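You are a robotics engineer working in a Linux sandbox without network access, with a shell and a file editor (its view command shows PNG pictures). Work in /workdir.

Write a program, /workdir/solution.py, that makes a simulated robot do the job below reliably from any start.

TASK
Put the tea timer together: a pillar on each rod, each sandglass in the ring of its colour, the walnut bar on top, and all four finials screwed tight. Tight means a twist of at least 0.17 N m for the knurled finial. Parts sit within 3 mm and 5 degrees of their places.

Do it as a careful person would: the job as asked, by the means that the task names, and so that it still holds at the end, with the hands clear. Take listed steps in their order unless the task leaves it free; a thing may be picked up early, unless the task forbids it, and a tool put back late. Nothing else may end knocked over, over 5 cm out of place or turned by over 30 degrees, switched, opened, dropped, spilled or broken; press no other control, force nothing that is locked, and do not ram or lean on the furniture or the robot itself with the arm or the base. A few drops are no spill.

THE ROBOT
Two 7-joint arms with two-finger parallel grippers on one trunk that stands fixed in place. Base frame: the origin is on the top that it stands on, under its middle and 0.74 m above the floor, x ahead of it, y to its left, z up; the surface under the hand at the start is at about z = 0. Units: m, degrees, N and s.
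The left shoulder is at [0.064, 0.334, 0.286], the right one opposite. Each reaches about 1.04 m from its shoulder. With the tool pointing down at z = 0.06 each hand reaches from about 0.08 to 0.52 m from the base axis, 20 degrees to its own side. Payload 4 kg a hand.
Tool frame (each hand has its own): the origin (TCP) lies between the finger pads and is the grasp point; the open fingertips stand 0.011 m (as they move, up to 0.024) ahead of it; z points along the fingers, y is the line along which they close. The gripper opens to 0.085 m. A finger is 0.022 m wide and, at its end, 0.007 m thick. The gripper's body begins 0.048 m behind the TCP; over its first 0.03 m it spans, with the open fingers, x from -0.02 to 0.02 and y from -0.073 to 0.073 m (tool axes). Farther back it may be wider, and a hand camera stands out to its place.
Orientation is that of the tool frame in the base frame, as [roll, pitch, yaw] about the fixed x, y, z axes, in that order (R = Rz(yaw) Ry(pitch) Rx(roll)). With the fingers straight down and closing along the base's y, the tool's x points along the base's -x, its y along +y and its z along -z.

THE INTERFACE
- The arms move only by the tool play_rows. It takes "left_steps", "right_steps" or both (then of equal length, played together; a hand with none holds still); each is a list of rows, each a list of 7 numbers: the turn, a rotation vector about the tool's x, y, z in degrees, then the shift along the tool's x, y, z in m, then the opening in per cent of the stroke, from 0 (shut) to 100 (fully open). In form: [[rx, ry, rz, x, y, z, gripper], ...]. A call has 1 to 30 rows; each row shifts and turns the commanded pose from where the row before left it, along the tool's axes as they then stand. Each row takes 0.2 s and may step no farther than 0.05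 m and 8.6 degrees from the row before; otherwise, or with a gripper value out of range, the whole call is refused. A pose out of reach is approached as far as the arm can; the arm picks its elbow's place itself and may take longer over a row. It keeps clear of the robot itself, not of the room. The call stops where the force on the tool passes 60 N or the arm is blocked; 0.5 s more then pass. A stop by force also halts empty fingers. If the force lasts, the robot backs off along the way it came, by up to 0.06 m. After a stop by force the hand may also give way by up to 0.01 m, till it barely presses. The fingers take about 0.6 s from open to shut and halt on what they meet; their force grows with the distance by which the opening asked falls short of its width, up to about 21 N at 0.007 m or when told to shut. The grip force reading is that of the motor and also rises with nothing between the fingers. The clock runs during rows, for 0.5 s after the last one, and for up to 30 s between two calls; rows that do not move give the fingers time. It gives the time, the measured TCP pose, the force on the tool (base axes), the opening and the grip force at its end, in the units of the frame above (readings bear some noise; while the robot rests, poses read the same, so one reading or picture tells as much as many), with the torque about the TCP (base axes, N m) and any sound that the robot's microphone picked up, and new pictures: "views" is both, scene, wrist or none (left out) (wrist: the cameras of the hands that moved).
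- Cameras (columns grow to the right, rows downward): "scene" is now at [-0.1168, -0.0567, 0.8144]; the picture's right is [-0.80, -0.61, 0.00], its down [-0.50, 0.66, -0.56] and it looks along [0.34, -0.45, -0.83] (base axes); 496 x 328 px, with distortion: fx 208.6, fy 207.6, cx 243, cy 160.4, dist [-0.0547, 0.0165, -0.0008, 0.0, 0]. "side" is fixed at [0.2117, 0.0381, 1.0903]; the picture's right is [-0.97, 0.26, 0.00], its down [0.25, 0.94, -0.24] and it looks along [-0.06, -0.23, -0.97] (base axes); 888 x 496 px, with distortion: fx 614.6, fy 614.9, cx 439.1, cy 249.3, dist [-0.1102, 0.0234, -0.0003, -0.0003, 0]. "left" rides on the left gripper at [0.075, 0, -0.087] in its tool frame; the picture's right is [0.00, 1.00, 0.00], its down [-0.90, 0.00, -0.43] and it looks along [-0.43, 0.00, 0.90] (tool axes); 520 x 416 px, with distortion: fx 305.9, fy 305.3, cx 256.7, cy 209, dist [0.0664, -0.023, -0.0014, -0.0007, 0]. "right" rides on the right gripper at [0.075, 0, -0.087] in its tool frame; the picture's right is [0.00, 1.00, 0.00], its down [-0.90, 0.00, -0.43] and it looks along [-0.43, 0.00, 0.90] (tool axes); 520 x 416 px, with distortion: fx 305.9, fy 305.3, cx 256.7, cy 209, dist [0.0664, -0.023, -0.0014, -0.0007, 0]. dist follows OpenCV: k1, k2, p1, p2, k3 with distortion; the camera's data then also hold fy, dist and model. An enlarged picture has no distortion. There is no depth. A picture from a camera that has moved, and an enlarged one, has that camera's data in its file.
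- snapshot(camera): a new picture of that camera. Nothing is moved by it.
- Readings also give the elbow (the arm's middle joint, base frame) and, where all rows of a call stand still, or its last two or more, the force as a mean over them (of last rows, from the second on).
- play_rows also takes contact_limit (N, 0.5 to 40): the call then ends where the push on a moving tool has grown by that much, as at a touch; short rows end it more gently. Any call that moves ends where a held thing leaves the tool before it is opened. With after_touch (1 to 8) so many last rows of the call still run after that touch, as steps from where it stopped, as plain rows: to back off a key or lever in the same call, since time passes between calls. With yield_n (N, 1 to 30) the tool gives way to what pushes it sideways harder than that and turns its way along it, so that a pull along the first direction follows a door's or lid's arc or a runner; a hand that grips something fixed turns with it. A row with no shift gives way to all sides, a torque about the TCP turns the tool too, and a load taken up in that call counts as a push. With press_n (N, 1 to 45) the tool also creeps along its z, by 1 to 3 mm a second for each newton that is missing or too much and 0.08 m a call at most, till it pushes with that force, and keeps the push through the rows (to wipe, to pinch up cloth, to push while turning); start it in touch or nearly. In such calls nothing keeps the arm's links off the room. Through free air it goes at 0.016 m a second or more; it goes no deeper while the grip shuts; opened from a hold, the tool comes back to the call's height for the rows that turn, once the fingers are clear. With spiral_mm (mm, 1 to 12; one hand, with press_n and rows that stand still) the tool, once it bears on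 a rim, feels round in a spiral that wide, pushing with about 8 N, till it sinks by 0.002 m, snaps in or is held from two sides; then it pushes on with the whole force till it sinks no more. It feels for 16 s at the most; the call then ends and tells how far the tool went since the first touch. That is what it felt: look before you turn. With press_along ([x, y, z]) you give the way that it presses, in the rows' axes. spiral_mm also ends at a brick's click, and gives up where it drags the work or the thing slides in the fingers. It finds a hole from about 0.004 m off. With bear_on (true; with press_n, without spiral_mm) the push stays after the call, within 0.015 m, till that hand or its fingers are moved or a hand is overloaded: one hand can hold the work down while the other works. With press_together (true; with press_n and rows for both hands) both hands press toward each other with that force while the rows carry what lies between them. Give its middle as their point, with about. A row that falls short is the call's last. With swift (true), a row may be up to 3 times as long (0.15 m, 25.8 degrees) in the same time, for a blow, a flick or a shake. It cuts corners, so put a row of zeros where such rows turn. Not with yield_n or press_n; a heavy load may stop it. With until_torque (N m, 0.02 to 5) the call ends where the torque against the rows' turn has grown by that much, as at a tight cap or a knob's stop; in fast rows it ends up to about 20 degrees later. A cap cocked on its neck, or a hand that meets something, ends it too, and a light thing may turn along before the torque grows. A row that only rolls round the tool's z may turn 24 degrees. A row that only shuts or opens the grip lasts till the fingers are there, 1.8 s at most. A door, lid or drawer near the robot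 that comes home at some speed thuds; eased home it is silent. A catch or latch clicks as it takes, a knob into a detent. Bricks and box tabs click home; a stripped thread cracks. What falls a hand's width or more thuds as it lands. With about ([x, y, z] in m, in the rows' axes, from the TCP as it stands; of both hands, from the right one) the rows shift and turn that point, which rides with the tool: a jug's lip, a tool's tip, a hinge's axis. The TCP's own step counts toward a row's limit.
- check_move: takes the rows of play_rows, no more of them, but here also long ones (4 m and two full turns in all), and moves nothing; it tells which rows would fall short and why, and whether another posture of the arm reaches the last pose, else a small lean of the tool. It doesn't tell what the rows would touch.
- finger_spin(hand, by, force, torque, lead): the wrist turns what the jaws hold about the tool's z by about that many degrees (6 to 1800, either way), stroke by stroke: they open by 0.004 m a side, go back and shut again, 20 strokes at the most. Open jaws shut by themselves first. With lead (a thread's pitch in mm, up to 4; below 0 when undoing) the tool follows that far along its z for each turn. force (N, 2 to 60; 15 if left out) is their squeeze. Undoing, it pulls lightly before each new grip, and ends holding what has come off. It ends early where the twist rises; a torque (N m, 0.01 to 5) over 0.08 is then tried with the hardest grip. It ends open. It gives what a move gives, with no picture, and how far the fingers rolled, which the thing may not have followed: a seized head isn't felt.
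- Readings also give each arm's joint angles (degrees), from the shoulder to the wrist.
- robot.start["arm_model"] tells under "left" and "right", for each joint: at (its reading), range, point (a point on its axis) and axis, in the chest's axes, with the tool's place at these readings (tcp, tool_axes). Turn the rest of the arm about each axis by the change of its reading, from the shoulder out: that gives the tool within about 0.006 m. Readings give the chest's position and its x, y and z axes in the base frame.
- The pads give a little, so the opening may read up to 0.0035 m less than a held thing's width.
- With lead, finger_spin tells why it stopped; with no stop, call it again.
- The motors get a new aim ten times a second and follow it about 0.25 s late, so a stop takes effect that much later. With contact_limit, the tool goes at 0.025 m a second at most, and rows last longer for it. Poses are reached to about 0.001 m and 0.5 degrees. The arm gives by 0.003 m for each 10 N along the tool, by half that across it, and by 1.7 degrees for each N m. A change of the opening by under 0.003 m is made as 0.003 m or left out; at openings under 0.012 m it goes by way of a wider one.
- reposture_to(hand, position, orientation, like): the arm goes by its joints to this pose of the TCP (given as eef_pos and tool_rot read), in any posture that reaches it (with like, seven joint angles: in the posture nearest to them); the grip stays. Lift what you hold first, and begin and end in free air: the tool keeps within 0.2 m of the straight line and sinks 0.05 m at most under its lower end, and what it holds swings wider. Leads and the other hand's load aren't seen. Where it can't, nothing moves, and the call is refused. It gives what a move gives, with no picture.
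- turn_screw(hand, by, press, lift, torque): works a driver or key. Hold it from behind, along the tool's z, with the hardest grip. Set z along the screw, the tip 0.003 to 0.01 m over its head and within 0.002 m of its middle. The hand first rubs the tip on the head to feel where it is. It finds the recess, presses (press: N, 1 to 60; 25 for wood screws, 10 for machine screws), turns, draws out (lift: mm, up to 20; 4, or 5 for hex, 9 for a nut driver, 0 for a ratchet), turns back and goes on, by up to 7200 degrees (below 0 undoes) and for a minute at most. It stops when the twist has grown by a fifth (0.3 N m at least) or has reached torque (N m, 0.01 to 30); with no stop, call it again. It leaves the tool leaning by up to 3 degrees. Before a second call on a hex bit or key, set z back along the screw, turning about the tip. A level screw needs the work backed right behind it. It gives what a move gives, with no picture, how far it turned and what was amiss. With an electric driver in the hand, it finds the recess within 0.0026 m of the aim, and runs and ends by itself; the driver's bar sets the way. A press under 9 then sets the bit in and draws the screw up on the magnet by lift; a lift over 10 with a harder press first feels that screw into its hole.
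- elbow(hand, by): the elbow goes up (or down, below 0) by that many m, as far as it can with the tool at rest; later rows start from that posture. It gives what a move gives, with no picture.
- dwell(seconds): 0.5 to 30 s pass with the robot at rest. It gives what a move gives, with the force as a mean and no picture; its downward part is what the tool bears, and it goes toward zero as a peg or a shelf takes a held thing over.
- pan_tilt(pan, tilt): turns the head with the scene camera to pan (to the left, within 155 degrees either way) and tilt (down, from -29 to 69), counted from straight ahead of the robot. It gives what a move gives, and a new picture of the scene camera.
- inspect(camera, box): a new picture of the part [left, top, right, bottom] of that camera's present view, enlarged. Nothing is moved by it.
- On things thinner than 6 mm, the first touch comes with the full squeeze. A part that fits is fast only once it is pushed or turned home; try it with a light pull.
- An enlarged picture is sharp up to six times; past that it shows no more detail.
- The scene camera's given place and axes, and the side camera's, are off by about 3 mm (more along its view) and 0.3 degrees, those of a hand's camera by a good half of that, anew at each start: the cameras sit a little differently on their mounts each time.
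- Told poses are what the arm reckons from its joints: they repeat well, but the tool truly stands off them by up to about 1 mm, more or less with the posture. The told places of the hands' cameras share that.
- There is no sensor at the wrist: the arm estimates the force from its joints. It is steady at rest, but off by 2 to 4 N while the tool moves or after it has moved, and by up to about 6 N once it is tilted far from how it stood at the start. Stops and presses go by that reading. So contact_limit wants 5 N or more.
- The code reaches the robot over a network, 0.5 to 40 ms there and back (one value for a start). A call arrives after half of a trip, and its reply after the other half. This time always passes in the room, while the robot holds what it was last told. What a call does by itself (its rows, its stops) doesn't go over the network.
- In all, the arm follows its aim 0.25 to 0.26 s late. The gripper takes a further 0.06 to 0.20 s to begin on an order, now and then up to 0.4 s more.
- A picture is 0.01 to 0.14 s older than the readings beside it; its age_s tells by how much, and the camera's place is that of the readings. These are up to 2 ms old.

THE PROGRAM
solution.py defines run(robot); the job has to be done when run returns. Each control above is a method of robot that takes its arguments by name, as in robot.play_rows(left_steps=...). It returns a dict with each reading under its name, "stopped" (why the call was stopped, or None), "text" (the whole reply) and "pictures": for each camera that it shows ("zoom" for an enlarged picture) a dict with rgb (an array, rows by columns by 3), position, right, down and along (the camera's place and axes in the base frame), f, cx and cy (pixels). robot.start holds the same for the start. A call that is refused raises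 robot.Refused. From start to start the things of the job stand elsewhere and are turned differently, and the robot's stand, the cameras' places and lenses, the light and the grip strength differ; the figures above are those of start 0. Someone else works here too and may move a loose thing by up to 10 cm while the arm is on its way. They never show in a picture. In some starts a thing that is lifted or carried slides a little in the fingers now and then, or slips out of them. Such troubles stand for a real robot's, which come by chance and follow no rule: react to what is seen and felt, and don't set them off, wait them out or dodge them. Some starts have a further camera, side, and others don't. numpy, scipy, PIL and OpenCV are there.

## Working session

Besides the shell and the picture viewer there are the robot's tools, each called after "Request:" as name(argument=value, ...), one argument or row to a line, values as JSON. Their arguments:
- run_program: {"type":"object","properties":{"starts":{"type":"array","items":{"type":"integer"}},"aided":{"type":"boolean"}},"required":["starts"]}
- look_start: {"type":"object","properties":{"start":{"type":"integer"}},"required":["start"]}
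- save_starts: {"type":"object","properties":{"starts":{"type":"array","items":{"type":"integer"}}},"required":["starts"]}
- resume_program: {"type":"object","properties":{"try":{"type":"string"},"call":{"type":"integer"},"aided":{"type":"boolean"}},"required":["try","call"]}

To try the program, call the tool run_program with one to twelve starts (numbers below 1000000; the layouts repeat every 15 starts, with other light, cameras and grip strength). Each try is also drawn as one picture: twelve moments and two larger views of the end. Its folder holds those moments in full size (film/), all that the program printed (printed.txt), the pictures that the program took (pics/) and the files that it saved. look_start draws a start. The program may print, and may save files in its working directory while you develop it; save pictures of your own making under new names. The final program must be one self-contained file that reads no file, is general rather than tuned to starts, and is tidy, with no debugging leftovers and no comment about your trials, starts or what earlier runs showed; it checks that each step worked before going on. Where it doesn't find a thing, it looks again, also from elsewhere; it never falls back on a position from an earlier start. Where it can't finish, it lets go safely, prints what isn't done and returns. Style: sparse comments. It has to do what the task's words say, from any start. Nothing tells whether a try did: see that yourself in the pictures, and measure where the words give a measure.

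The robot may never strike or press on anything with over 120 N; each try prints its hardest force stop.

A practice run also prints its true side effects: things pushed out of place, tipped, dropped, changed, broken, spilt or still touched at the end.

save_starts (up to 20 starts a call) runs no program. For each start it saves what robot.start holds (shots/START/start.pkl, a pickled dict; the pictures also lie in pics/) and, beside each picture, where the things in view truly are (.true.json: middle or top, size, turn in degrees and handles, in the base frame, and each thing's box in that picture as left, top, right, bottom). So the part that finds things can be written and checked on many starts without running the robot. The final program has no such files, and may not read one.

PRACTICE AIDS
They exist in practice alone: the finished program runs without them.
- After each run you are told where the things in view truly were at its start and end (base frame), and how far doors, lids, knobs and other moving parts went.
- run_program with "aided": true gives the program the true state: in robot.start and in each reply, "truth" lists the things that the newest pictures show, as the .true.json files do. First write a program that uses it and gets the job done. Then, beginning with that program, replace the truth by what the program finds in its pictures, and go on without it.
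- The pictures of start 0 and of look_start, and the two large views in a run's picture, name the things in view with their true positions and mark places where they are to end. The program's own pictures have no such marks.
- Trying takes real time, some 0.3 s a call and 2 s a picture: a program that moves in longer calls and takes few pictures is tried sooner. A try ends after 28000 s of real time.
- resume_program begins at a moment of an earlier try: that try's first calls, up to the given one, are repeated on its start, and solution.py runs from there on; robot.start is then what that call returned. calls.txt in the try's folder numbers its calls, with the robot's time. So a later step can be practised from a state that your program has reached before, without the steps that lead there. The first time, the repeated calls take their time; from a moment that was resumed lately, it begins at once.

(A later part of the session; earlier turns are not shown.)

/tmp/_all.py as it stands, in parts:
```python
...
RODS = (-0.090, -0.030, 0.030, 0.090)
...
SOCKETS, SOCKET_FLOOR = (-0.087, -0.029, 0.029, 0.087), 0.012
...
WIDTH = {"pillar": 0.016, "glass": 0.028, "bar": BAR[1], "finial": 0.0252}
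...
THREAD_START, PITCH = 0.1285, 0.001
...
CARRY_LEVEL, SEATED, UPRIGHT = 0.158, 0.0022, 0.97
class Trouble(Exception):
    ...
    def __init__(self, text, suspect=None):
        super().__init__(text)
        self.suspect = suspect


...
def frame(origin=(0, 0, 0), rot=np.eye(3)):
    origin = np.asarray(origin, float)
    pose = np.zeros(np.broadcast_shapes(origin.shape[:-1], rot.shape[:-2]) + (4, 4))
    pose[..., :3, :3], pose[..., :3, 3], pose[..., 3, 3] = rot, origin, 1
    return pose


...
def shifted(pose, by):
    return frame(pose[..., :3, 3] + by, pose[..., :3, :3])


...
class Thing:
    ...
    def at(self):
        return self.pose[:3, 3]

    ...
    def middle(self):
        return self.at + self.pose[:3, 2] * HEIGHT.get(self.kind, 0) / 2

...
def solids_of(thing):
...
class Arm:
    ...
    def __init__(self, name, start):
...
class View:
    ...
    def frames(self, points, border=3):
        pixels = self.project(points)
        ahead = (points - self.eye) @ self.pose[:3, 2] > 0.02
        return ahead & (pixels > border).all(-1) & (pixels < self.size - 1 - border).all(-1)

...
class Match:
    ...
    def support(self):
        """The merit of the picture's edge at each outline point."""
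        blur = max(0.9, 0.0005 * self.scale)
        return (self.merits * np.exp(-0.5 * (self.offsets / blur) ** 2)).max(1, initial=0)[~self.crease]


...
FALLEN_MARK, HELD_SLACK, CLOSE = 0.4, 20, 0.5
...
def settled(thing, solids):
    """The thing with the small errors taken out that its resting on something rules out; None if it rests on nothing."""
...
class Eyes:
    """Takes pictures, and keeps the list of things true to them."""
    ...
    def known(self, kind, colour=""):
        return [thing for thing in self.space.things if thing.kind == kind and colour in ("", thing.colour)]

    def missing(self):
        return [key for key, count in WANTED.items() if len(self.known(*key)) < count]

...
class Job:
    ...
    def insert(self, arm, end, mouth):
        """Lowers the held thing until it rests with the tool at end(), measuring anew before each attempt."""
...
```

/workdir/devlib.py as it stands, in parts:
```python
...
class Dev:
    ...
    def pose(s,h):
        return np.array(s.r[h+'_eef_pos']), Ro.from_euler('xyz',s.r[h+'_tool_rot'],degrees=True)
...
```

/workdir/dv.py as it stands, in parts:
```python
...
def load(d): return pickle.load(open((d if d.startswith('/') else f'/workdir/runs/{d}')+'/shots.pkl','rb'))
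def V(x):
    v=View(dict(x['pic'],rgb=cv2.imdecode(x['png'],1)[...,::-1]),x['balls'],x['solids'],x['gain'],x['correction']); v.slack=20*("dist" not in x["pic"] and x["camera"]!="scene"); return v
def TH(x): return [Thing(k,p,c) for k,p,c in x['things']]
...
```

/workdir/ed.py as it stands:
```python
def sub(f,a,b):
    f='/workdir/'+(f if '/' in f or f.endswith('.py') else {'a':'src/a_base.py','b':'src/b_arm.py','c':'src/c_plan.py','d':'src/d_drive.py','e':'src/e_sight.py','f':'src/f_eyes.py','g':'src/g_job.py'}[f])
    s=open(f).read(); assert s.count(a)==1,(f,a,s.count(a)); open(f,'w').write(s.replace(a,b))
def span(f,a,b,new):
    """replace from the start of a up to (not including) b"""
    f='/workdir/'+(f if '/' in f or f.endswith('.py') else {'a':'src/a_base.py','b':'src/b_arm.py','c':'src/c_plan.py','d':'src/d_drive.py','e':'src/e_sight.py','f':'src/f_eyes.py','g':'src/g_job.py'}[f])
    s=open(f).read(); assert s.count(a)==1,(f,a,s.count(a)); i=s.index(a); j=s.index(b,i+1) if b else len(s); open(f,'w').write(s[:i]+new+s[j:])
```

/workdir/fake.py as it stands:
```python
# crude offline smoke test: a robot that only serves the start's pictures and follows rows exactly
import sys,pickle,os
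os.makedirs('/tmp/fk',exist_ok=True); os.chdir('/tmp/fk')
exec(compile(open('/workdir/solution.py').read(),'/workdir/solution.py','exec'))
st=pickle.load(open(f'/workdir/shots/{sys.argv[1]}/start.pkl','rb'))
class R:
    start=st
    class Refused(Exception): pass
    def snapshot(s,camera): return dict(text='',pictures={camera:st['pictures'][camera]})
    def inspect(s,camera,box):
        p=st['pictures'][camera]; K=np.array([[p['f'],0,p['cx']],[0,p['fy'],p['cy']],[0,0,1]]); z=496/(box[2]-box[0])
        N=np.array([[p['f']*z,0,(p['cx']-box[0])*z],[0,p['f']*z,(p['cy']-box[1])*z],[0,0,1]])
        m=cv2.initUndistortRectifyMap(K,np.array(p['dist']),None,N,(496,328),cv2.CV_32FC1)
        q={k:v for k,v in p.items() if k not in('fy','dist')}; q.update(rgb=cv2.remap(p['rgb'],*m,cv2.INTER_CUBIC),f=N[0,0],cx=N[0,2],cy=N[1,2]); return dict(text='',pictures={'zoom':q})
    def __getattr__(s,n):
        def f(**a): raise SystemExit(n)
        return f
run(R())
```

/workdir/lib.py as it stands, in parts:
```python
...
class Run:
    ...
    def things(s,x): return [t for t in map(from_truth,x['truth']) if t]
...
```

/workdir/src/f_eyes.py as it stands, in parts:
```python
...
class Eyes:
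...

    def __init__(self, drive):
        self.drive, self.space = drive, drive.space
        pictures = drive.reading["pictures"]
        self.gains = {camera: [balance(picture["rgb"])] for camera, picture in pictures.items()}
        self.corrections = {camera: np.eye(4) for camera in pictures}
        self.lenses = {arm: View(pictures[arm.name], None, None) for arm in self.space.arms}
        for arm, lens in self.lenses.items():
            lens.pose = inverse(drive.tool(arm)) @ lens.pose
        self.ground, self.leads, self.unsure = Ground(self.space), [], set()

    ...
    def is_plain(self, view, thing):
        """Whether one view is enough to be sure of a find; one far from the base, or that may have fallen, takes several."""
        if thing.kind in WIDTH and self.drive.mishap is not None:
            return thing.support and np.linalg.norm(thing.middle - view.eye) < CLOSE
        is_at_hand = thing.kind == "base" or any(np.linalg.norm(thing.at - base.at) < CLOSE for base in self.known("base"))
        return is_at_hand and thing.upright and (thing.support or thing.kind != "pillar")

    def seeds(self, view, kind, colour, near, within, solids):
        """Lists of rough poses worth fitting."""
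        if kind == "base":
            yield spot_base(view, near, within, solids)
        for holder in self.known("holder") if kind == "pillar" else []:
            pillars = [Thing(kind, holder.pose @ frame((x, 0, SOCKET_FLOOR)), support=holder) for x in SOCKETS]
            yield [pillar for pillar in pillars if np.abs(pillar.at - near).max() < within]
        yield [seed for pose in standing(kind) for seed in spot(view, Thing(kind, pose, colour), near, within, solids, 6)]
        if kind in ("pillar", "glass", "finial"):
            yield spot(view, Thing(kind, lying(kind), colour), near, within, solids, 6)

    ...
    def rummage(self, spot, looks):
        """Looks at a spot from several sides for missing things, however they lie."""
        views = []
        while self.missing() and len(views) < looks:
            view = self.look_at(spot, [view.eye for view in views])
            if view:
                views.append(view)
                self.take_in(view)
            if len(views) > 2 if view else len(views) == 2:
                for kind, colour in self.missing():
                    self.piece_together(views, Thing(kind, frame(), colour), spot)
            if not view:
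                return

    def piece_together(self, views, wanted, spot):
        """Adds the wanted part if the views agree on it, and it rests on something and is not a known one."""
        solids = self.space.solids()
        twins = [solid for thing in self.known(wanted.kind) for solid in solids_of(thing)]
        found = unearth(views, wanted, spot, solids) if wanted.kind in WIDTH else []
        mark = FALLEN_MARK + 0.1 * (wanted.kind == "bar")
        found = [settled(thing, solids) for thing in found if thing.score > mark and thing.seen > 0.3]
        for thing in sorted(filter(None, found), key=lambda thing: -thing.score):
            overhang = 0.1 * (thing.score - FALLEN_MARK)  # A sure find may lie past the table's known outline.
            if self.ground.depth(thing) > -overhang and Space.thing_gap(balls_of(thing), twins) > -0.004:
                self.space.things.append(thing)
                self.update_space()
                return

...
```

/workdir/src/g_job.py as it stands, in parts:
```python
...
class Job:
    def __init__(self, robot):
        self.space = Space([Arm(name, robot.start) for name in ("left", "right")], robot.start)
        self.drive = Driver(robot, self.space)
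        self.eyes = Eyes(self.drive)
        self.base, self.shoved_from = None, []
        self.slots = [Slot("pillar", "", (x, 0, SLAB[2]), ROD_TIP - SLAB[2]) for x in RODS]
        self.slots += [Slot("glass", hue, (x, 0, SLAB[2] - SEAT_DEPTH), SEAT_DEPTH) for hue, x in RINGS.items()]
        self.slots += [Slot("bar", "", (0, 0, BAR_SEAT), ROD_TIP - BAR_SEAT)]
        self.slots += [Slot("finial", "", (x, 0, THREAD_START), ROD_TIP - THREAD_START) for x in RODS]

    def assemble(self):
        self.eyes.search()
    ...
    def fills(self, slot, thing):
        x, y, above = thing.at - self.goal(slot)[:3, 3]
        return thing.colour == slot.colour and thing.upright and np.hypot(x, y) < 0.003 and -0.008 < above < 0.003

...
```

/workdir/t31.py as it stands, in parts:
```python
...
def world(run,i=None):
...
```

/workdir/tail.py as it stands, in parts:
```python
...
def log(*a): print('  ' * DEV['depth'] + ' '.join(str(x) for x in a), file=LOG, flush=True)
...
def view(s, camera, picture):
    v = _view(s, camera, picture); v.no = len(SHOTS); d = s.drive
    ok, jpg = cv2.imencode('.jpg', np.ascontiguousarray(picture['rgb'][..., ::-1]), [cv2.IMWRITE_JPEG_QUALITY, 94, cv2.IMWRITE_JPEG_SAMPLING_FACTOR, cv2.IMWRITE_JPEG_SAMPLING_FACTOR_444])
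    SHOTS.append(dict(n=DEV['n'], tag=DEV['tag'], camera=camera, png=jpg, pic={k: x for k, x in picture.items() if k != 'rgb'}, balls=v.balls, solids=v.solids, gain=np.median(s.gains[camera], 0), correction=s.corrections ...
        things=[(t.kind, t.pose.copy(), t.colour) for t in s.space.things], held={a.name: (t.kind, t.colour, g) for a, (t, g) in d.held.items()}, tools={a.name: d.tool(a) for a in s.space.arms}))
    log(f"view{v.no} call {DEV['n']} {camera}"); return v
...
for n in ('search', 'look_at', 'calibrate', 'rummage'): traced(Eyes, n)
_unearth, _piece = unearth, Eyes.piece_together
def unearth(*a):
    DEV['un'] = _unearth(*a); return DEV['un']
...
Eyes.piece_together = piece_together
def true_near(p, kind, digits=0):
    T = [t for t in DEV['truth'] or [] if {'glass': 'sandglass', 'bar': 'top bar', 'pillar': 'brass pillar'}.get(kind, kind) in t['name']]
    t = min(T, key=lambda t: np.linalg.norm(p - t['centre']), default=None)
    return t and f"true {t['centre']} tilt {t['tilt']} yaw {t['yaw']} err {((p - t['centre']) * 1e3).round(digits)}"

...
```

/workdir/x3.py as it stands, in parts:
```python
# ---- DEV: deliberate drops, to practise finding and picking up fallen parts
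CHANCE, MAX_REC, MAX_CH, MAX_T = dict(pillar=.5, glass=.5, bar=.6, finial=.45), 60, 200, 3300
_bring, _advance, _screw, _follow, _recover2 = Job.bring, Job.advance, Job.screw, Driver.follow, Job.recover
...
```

View /workdir/pics/a.png

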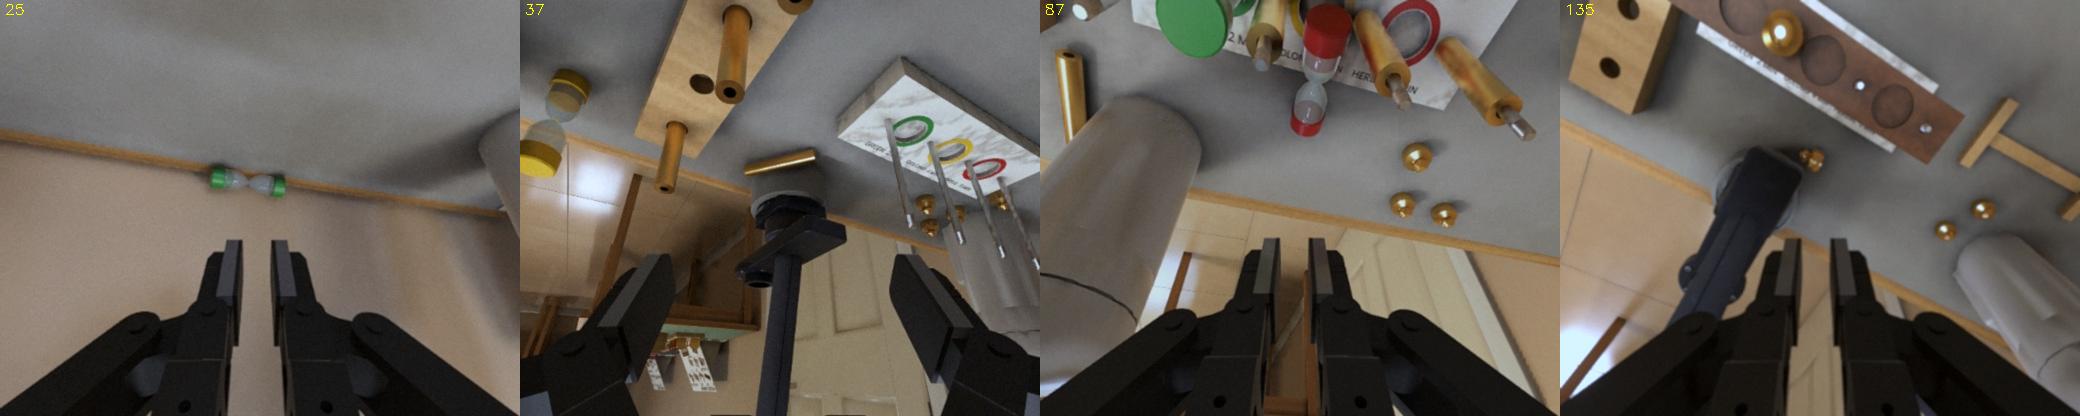

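```bash
cd /workdir; diff -rq src src_031; grep -n "def best_shove\|def push\|def way_out\|def berths\|def sockets" src/*.py
```

```text
Files src/c_plan.py and src_031/c_plan.py differ
Files src/f_eyes.py and src_031/f_eyes.py differ
Files src/g_job.py and src_031/g_job.py differ
src/c_plan.py:237:    def pushers(height):
src/f_eyes.py:132:    def way_out(self, thing):
src/g_job.py:164:    def best_shove(self, thing):
src/g_job.py:181:    def push(self, thing, shove):
```

```bash
cd /workdir && cat > /tmp/e2.py <<'E'
import sys; sys.path.insert(0,'/workdir')
from ed import *
sub('f','''    def __init__(self, drive):
        self.drive, self.space = drive, drive.space
''','''    def __init__(self, drive, slots):
        self.drive, self.space, self.slots = drive, drive.space, slots
''')
sub('f','''        if thing.kind in WIDTH and self.drive.mishap is not None:
            return thing.support and np.linalg.norm(thing.middle - view.eye) < CLOSE
''','''        if thing.kind in WIDTH and self.drive.mishap is not None:
            return False
''')
sub('f','''    def seeds(self, view, kind, colour, near, within, solids):
''','''    def socketed(self, kind):
        """Pillars as they would stand in the holder."""
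        return [Thing(kind, holder.pose @ frame((x, 0, SOCKET_FLOOR)), support=holder)
                for holder in self.known("holder") for x in SOCKETS if kind == "pillar"]

    def seated(self, kind, colour):
        """Parts as they would sit on the base."""
        return [Thing(kind, base.pose @ frame(slot.seat), colour)
                for base in self.known("base") for slot in self.slots if (slot.kind, slot.colour) == (kind, colour)]

    def seeds(self, view, kind, colour, near, within, solids):
''')
span('f','        for holder in self.known("holder") if kind == "pillar" else []:','        yield [seed for pose','''        yield [pillar for pillar in self.socketed(kind) if np.abs(pillar.at - near).max() < within]
''')
sub('f','''                for kind, colour in self.missing():
                    self.piece_together(views, Thing(kind, frame(), colour), spot)
''','''                mark = FALLEN_MARK + 0.12 * bool(view and len(views) < looks)
                for kind, colour in self.missing():
                    if kind in WIDTH:
                        self.piece_together(views, kind, colour, spot, mark + 0.1 * (kind == "bar"))
''')
span('f','    def piece_together(self, views, wanted, spot):','        found = [settled(','''    def piece_together(self, views, kind, colour, spot, mark):
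        """Adds a part if the views agree on it, and it rests on something and is not a known one."""
        solids = self.space.solids()
        twins = [solid for thing in self.known(kind) for solid in solids_of(thing)]
        found = unearth(views, Thing(kind, frame(), colour), spot, solids)
        found += [fit_all(views, seed, shifted(seed.pose, seed.middle - seed.at), solids)
                  for seed in self.socketed(kind) + self.seated(kind, colour) if np.hypot(*(seed.at - spot)[:2]) < 0.16]
''')
sub('g','''        self.eyes = Eyes(self.drive)
''','')
sub('g','''ROD_TIP - THREAD_START) for x in RODS]
''','''ROD_TIP - THREAD_START) for x in RODS]
        self.eyes = Eyes(self.drive, self.slots)
''')
sub('g','-0.008 < above < 0.003','-0.008 < above < SEATED')
span('tail.py','_unearth, _piece =','def true_near','''_fit_all, _piece = fit_all, Eyes.piece_together
def fit_all(*a):
    DEV['un'].append(_fit_all(*a)); return DEV['un'][-1]
def piece_together(s, views, kind, colour, near, mark):
    n = len(s.space.things); DEV['un'] = []; _piece(s, views, kind, colour, near, mark); thing = Thing(kind, None, colour)
    r = s.space.things[-1] if len(s.space.things) > n else max(DEV['un'], key=lambda t: t.score, default=None)
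    log('UNEARTH', thing.name, [v.no for v in views], near.round(3), 'YES' if len(s.space.things) > n else 'no', r and f"sc {r.score:.2f} tilt {np.degrees(np.arccos(r.pose[2,2].clip(-1,1))):.0f}", true_near(r.middle if r else near, thing.kind))
Eyes.piece_together = piece_together
''')
E
python /tmp/e2.py; cat > t57.py <<'E'
from t31 import *
# multi-view finding offline: run, views, kind, colour, spot, things struck off near
def go(run,vs,kind,col,spot,S):
    J=world(run,vs[-1]); E=J.eyes; E.slots=J.slots; sp=J.space; spot=np.array([*spot,0]); E.update_space=lambda:None
    sp.things=[t for t in sp.things if not((t.kind,t.colour)==(kind,col) and np.hypot(*(t.middle-spot)[:2])<.02)]; n=len(sp.things)
    E.piece_together([V(S[i]) for i in vs],kind,col,spot,.3); r=sp.things[-1] if len(sp.things)>n else None
    T=[t for i in vs for t in S[i]['truth'] or [] if {'glass':'sandglass','bar':'top bar','pillar':'brass pillar'}.get(kind,kind) in t['name']]
    t=r and min(T,key=lambda t:np.linalg.norm(r.middle-t['centre']))
    print(run,vs,kind,col,r and (r.middle.round(3),round(r.score,2),round(r.seen,2),'tilt',round(np.degrees(np.arccos(min(1,r.pose[2,2])))),r.support and r.support.kind,'err',((r.middle-t['centre'])*1e3).round(1)),flush=True)
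if __name__=='__main__':
    S=load('031_start131'); go('031_start131',[247,248,249],'bar','',(.162,.003),S)
    go('031_start131',[17,18,19],'pillar','',(.169,.014),S)
    for run in sys.argv[1:]:
        S=load(run)
        for l in open(f'runs/{run}/log.txt'):
            m=re.match(r'\s*UNEARTH pillar \[(.*?)\] .*YES',l)
            if m:
                vs=eval('['+m[1]+']'); P=[t for t in TH(S[vs[-1]]) if t.kind=='pillar' and t.upright and sum(V(S[i]).frames(t.middle,40) for i in vs)>2]
                for t in P[:1]+P[1:][-1:]:
                    J=world(run,vs[-1]); sol=J.space.solids([x for x in J.space.things if np.linalg.norm(x.at-t.at)<.001])
                    f=fit_all([V(S[i]) for i in vs],t,shifted(t.pose,t.middle-t.at),sol); print(run,vs,t.at.round(3),round(f.score,2),round(f.seen,2),((f.at-t.at)*1e3).round(1))
E
python t57.py 031_start122 031_start123 031_start124 031_start133 | sed 's/np.float64//g; s/array//' | head -40
```

```text
031_start131 [247, 248, 249] bar  (([0.162, 0.004, 0.116]), (0.75), (0.47), 'tilt', 0, None, 'err', array([0.6, 0.2, 0.4]))
031_start131 [17, 18, 19] pillar  (([0.189, 0.102, 0.032]), (0.59), (0.84), 'tilt', 90, None, 'err', array([-0.3, -0.6, -0. ]))
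031_start122 [293, 294, 295] [ 0.078 -0.185  0.012] 0.6 0.73 [ 0.6 -0.6 -0.3]
031_start123 [34, 35, 36] [ 0.154 -0.116  0.012] 0.73 0.73 [ 0.6 -0.4 -0. ]
031_start123 [62, 63, 64] [ 0.064 -0.192  0.012] 0.71 0.75 [-0.2  0.5 -0.1]
031_start123 [94, 95, 96] [ 0.231 -0.286  0.024] 0.48 0.76 [-0.7 -1.4  0.2]
031_start123 [94, 95, 96] [ 0.188 -0.243  0.024] 0.54 0.82 [-0.9 -2.6 -0.8]
031_start123 [122, 123, 124] [ 0.231 -0.286  0.024] 0.52 0.67 [-1.3 -1.7  0.2]
031_start123 [122, 123, 124] [ 0.188 -0.243  0.024] 0.49 0.82 [-2.  -1.8  0. ]
031_start123 [129, 130, 131] [ 0.188 -0.243  0.024] 0.54 0.81 [-1.8 -2.2 -0.4]
031_start123 [143, 144, 145] [ 0.188 -0.243  0.024] 0.55 0.8 [-2.1 -2.3 -0.2]
031_start123 [157, 158, 159] [ 0.188 -0.243  0.024] 0.53 0.83 [-1.5 -1.5 -0.2]
031_start123 [164, 165, 166] [ 0.188 -0.243  0.024] 0.52 0.82 [-1.9 -2.2  0.1]
031_start124 [27, 28, 29] [ 0.078 -0.149  0.012] 0.63 0.75 [-0.3  0.3 -0.1]
031_start124 [27, 28, 29] [ 0.118 -0.108  0.012] 0.67 0.75 [ 0.4 -0.3 -0.3]
031_start124 [64, 65, 66] [ 0.173 -0.124 -0.   ] 0.58 1.0 [-0.3  0.1  0.2]
031_start133 [17, 18, 19] [0.05  0.178 0.012] 0.63 0.73 [-1.4 -0.1 -0.7]
031_start133 [17, 18, 19] [0.223 0.171 0.012] 0.63 0.75 [ 0.1 -0.2 -0.3]
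031_start133 [47, 48, 49] [0.106 0.176 0.012] 0.65 0.71 [ 0.   0.1 -0.3]
031_start133 [47, 48, 49] [0.16  0.096 0.024] 0.38 0.8 [ 0.6  0.7 -0.9]
031_start133 [88, 89, 90] [0.161 0.096 0.024] 0.33 0.82 [ 0.3  0.2 -0.6]
031_start133 [88, 89, 90] [0.16  0.036 0.024] 0.46 0.83 [ 0.3 -0.3 -0.1]
```

```bash
cd /workdir && cat > t58.py <<'E'
from t31 import *
from collections import defaultdict
G=defaultdict(list)
for run in sys.argv[1:]:
    S=load(run); sl=world(run).slots; last=-99
    for l in open(f'runs/{run}/log.txt'):
        m=re.match(r'\s*UNEARTH .*? \[(.*?)\] .*YES',l)
        if not m: continue
        vs=eval('['+m[1]+']'); T=TH(S[min(vs[-1]+1,len(S)-1)]); base=[t for t in T if t.kind=='base'][0]; views=[V(S[i]) for i in vs]
        if vs[0]<last+12: continue
        last=vs[0]; hasbar=any(t.kind=='bar' and t.at[2]>.1 for t in T)
        for s in sl:
            seed=Thing(s.kind,base.pose@frame(s.seat),s.colour)
            if sum(v.frames(seed.middle,30) for v in views)<3 or s.kind!='bar' and hasbar!=(s.kind=='finial'): continue
            own=[t for t in T if t.kind==s.kind and np.linalg.norm(t.at-seed.at)<.008]
            f=fit_all(views,seed,shifted(seed.pose,seed.middle-seed.at),[x for t in T if t not in own for x in solids_of(t)])
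            if f.seen>.3: G[s.kind,bool(own)].append((f.score,np.linalg.norm(f.middle-seed.middle)*1e3))
for k,v in sorted(G.items()): v=np.array(v); print(k,len(v),np.percentile(v[:,0],[0,10,50,90,100]).round(2),np.percentile(v[:,1],[50,90,100]).round(1))
E
export OMP_NUM_THREADS=1 OPENBLAS_NUM_THREADS=1
python t58.py 031_start120 031_start121 031_start124 031_start126 031_start134 > /tmp/a.txt 2>&1 & python t58.py 031_start128 031_start129 031_start132 031_start133 > /tmp/b.txt 2>&1; wait; cat /tmp/a.txt /tmp/b.txt
```

```text
('bar', False) 7 [0.09 0.09 0.1  0.12 0.13] [2.2 3.4 4.1]
('bar', True) 2 [0.66 0.67 0.7  0.73 0.74] [0.7 1.  1. ]
('finial', False) 2 [0.06 0.06 0.07 0.08 0.08] [3.1 3.6 3.8]
('finial', True) 4 [0.57 0.58 0.6  0.63 0.64] [0.8 1.  1.1]
('glass', False) 21 [0.07 0.08 0.1  0.13 0.16] [ 3.4  6.6 11.6]
('glass', True) 5 [0.49 0.51 0.56 0.6  0.6 ] [0.9 1.9 1.9]
('pillar', False) 12 [0.07 0.08 0.11 0.15 0.17] [4.  5.1 6. ]
('pillar', True) 26 [0.42 0.44 0.52 0.66 0.71] [0.8 1.8 9.3]
('bar', False) 8 [0.08 0.09 0.11 0.13 0.13] [2.6 2.9 2.9]
('bar', True) 5 [0.65 0.65 0.69 0.73 0.74] [2.5 2.7 2.8]
('finial', False) 10 [0.06 0.06 0.08 0.11 0.12] [3.7 5.2 5.5]
('finial', True) 11 [0.57 0.57 0.62 0.66 0.69] [0.5 1.  1.7]
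('glass', False) 15 [0.07 0.07 0.1  0.15 0.41] [2.  4.7 5.2]
('glass', True) 13 [0.14 0.5  0.56 0.62 0.65] [1.1 1.4 8. ]
('pillar', False) 13 [0.04 0.06 0.09 0.15 0.17] [4.  5.6 7.3]
('pillar', True) 23 [0.33 0.36 0.46 0.54 0.55] [0.9 1.4 1.7]
```

```bash
cd /workdir && cat > /tmp/e3.py <<'E'
import sys; sys.path.insert(0,'/workdir')
from ed import *
span('f','        found = unearth(views, Thing(kind, frame(), colour), spot, solids)','        found = [settled(','''        found = unearth(views, Thing(kind, frame(), colour), spot, solids)
        for seed in self.socketed(kind) + self.seated(kind, colour):
            if np.hypot(*(seed.at - spot)[:2]) < 0.16:
                likely = fit_all(views, seed, shifted(seed.pose, seed.middle - seed.at), solids)
                found.append(replace(likely, score=likely.score + 0.1))
''')
E
python /tmp/e3.py; sed -i 's/dict(pillar=.5, glass=.5, bar=.6, finial=.45)/dict(pillar=.7, glass=.12, bar=.15, finial=.45)/' x3.py; cat b.sh; ./b.sh dev x3.py; timeout 300 python fake.py 0 2>&1 | tail -4 | cut -c1-200
```

```text
#!/bin/bash
# b.sh [final|noside]
cd /workdir
if [ "$1" = final ]; then cat src/*.py > solution.py; else cat src/*.py tail.py > solution.py; fi
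[ "$1" = noside ] && echo "NO_SIDE = True" >> solution.py
[ -n "$2" ] && cat $2 >> solution.py
python3 -m py_compile solution.py && wc -l solution.py
2380 solution.py
calls 13 cpu 15 

reposture_to
```

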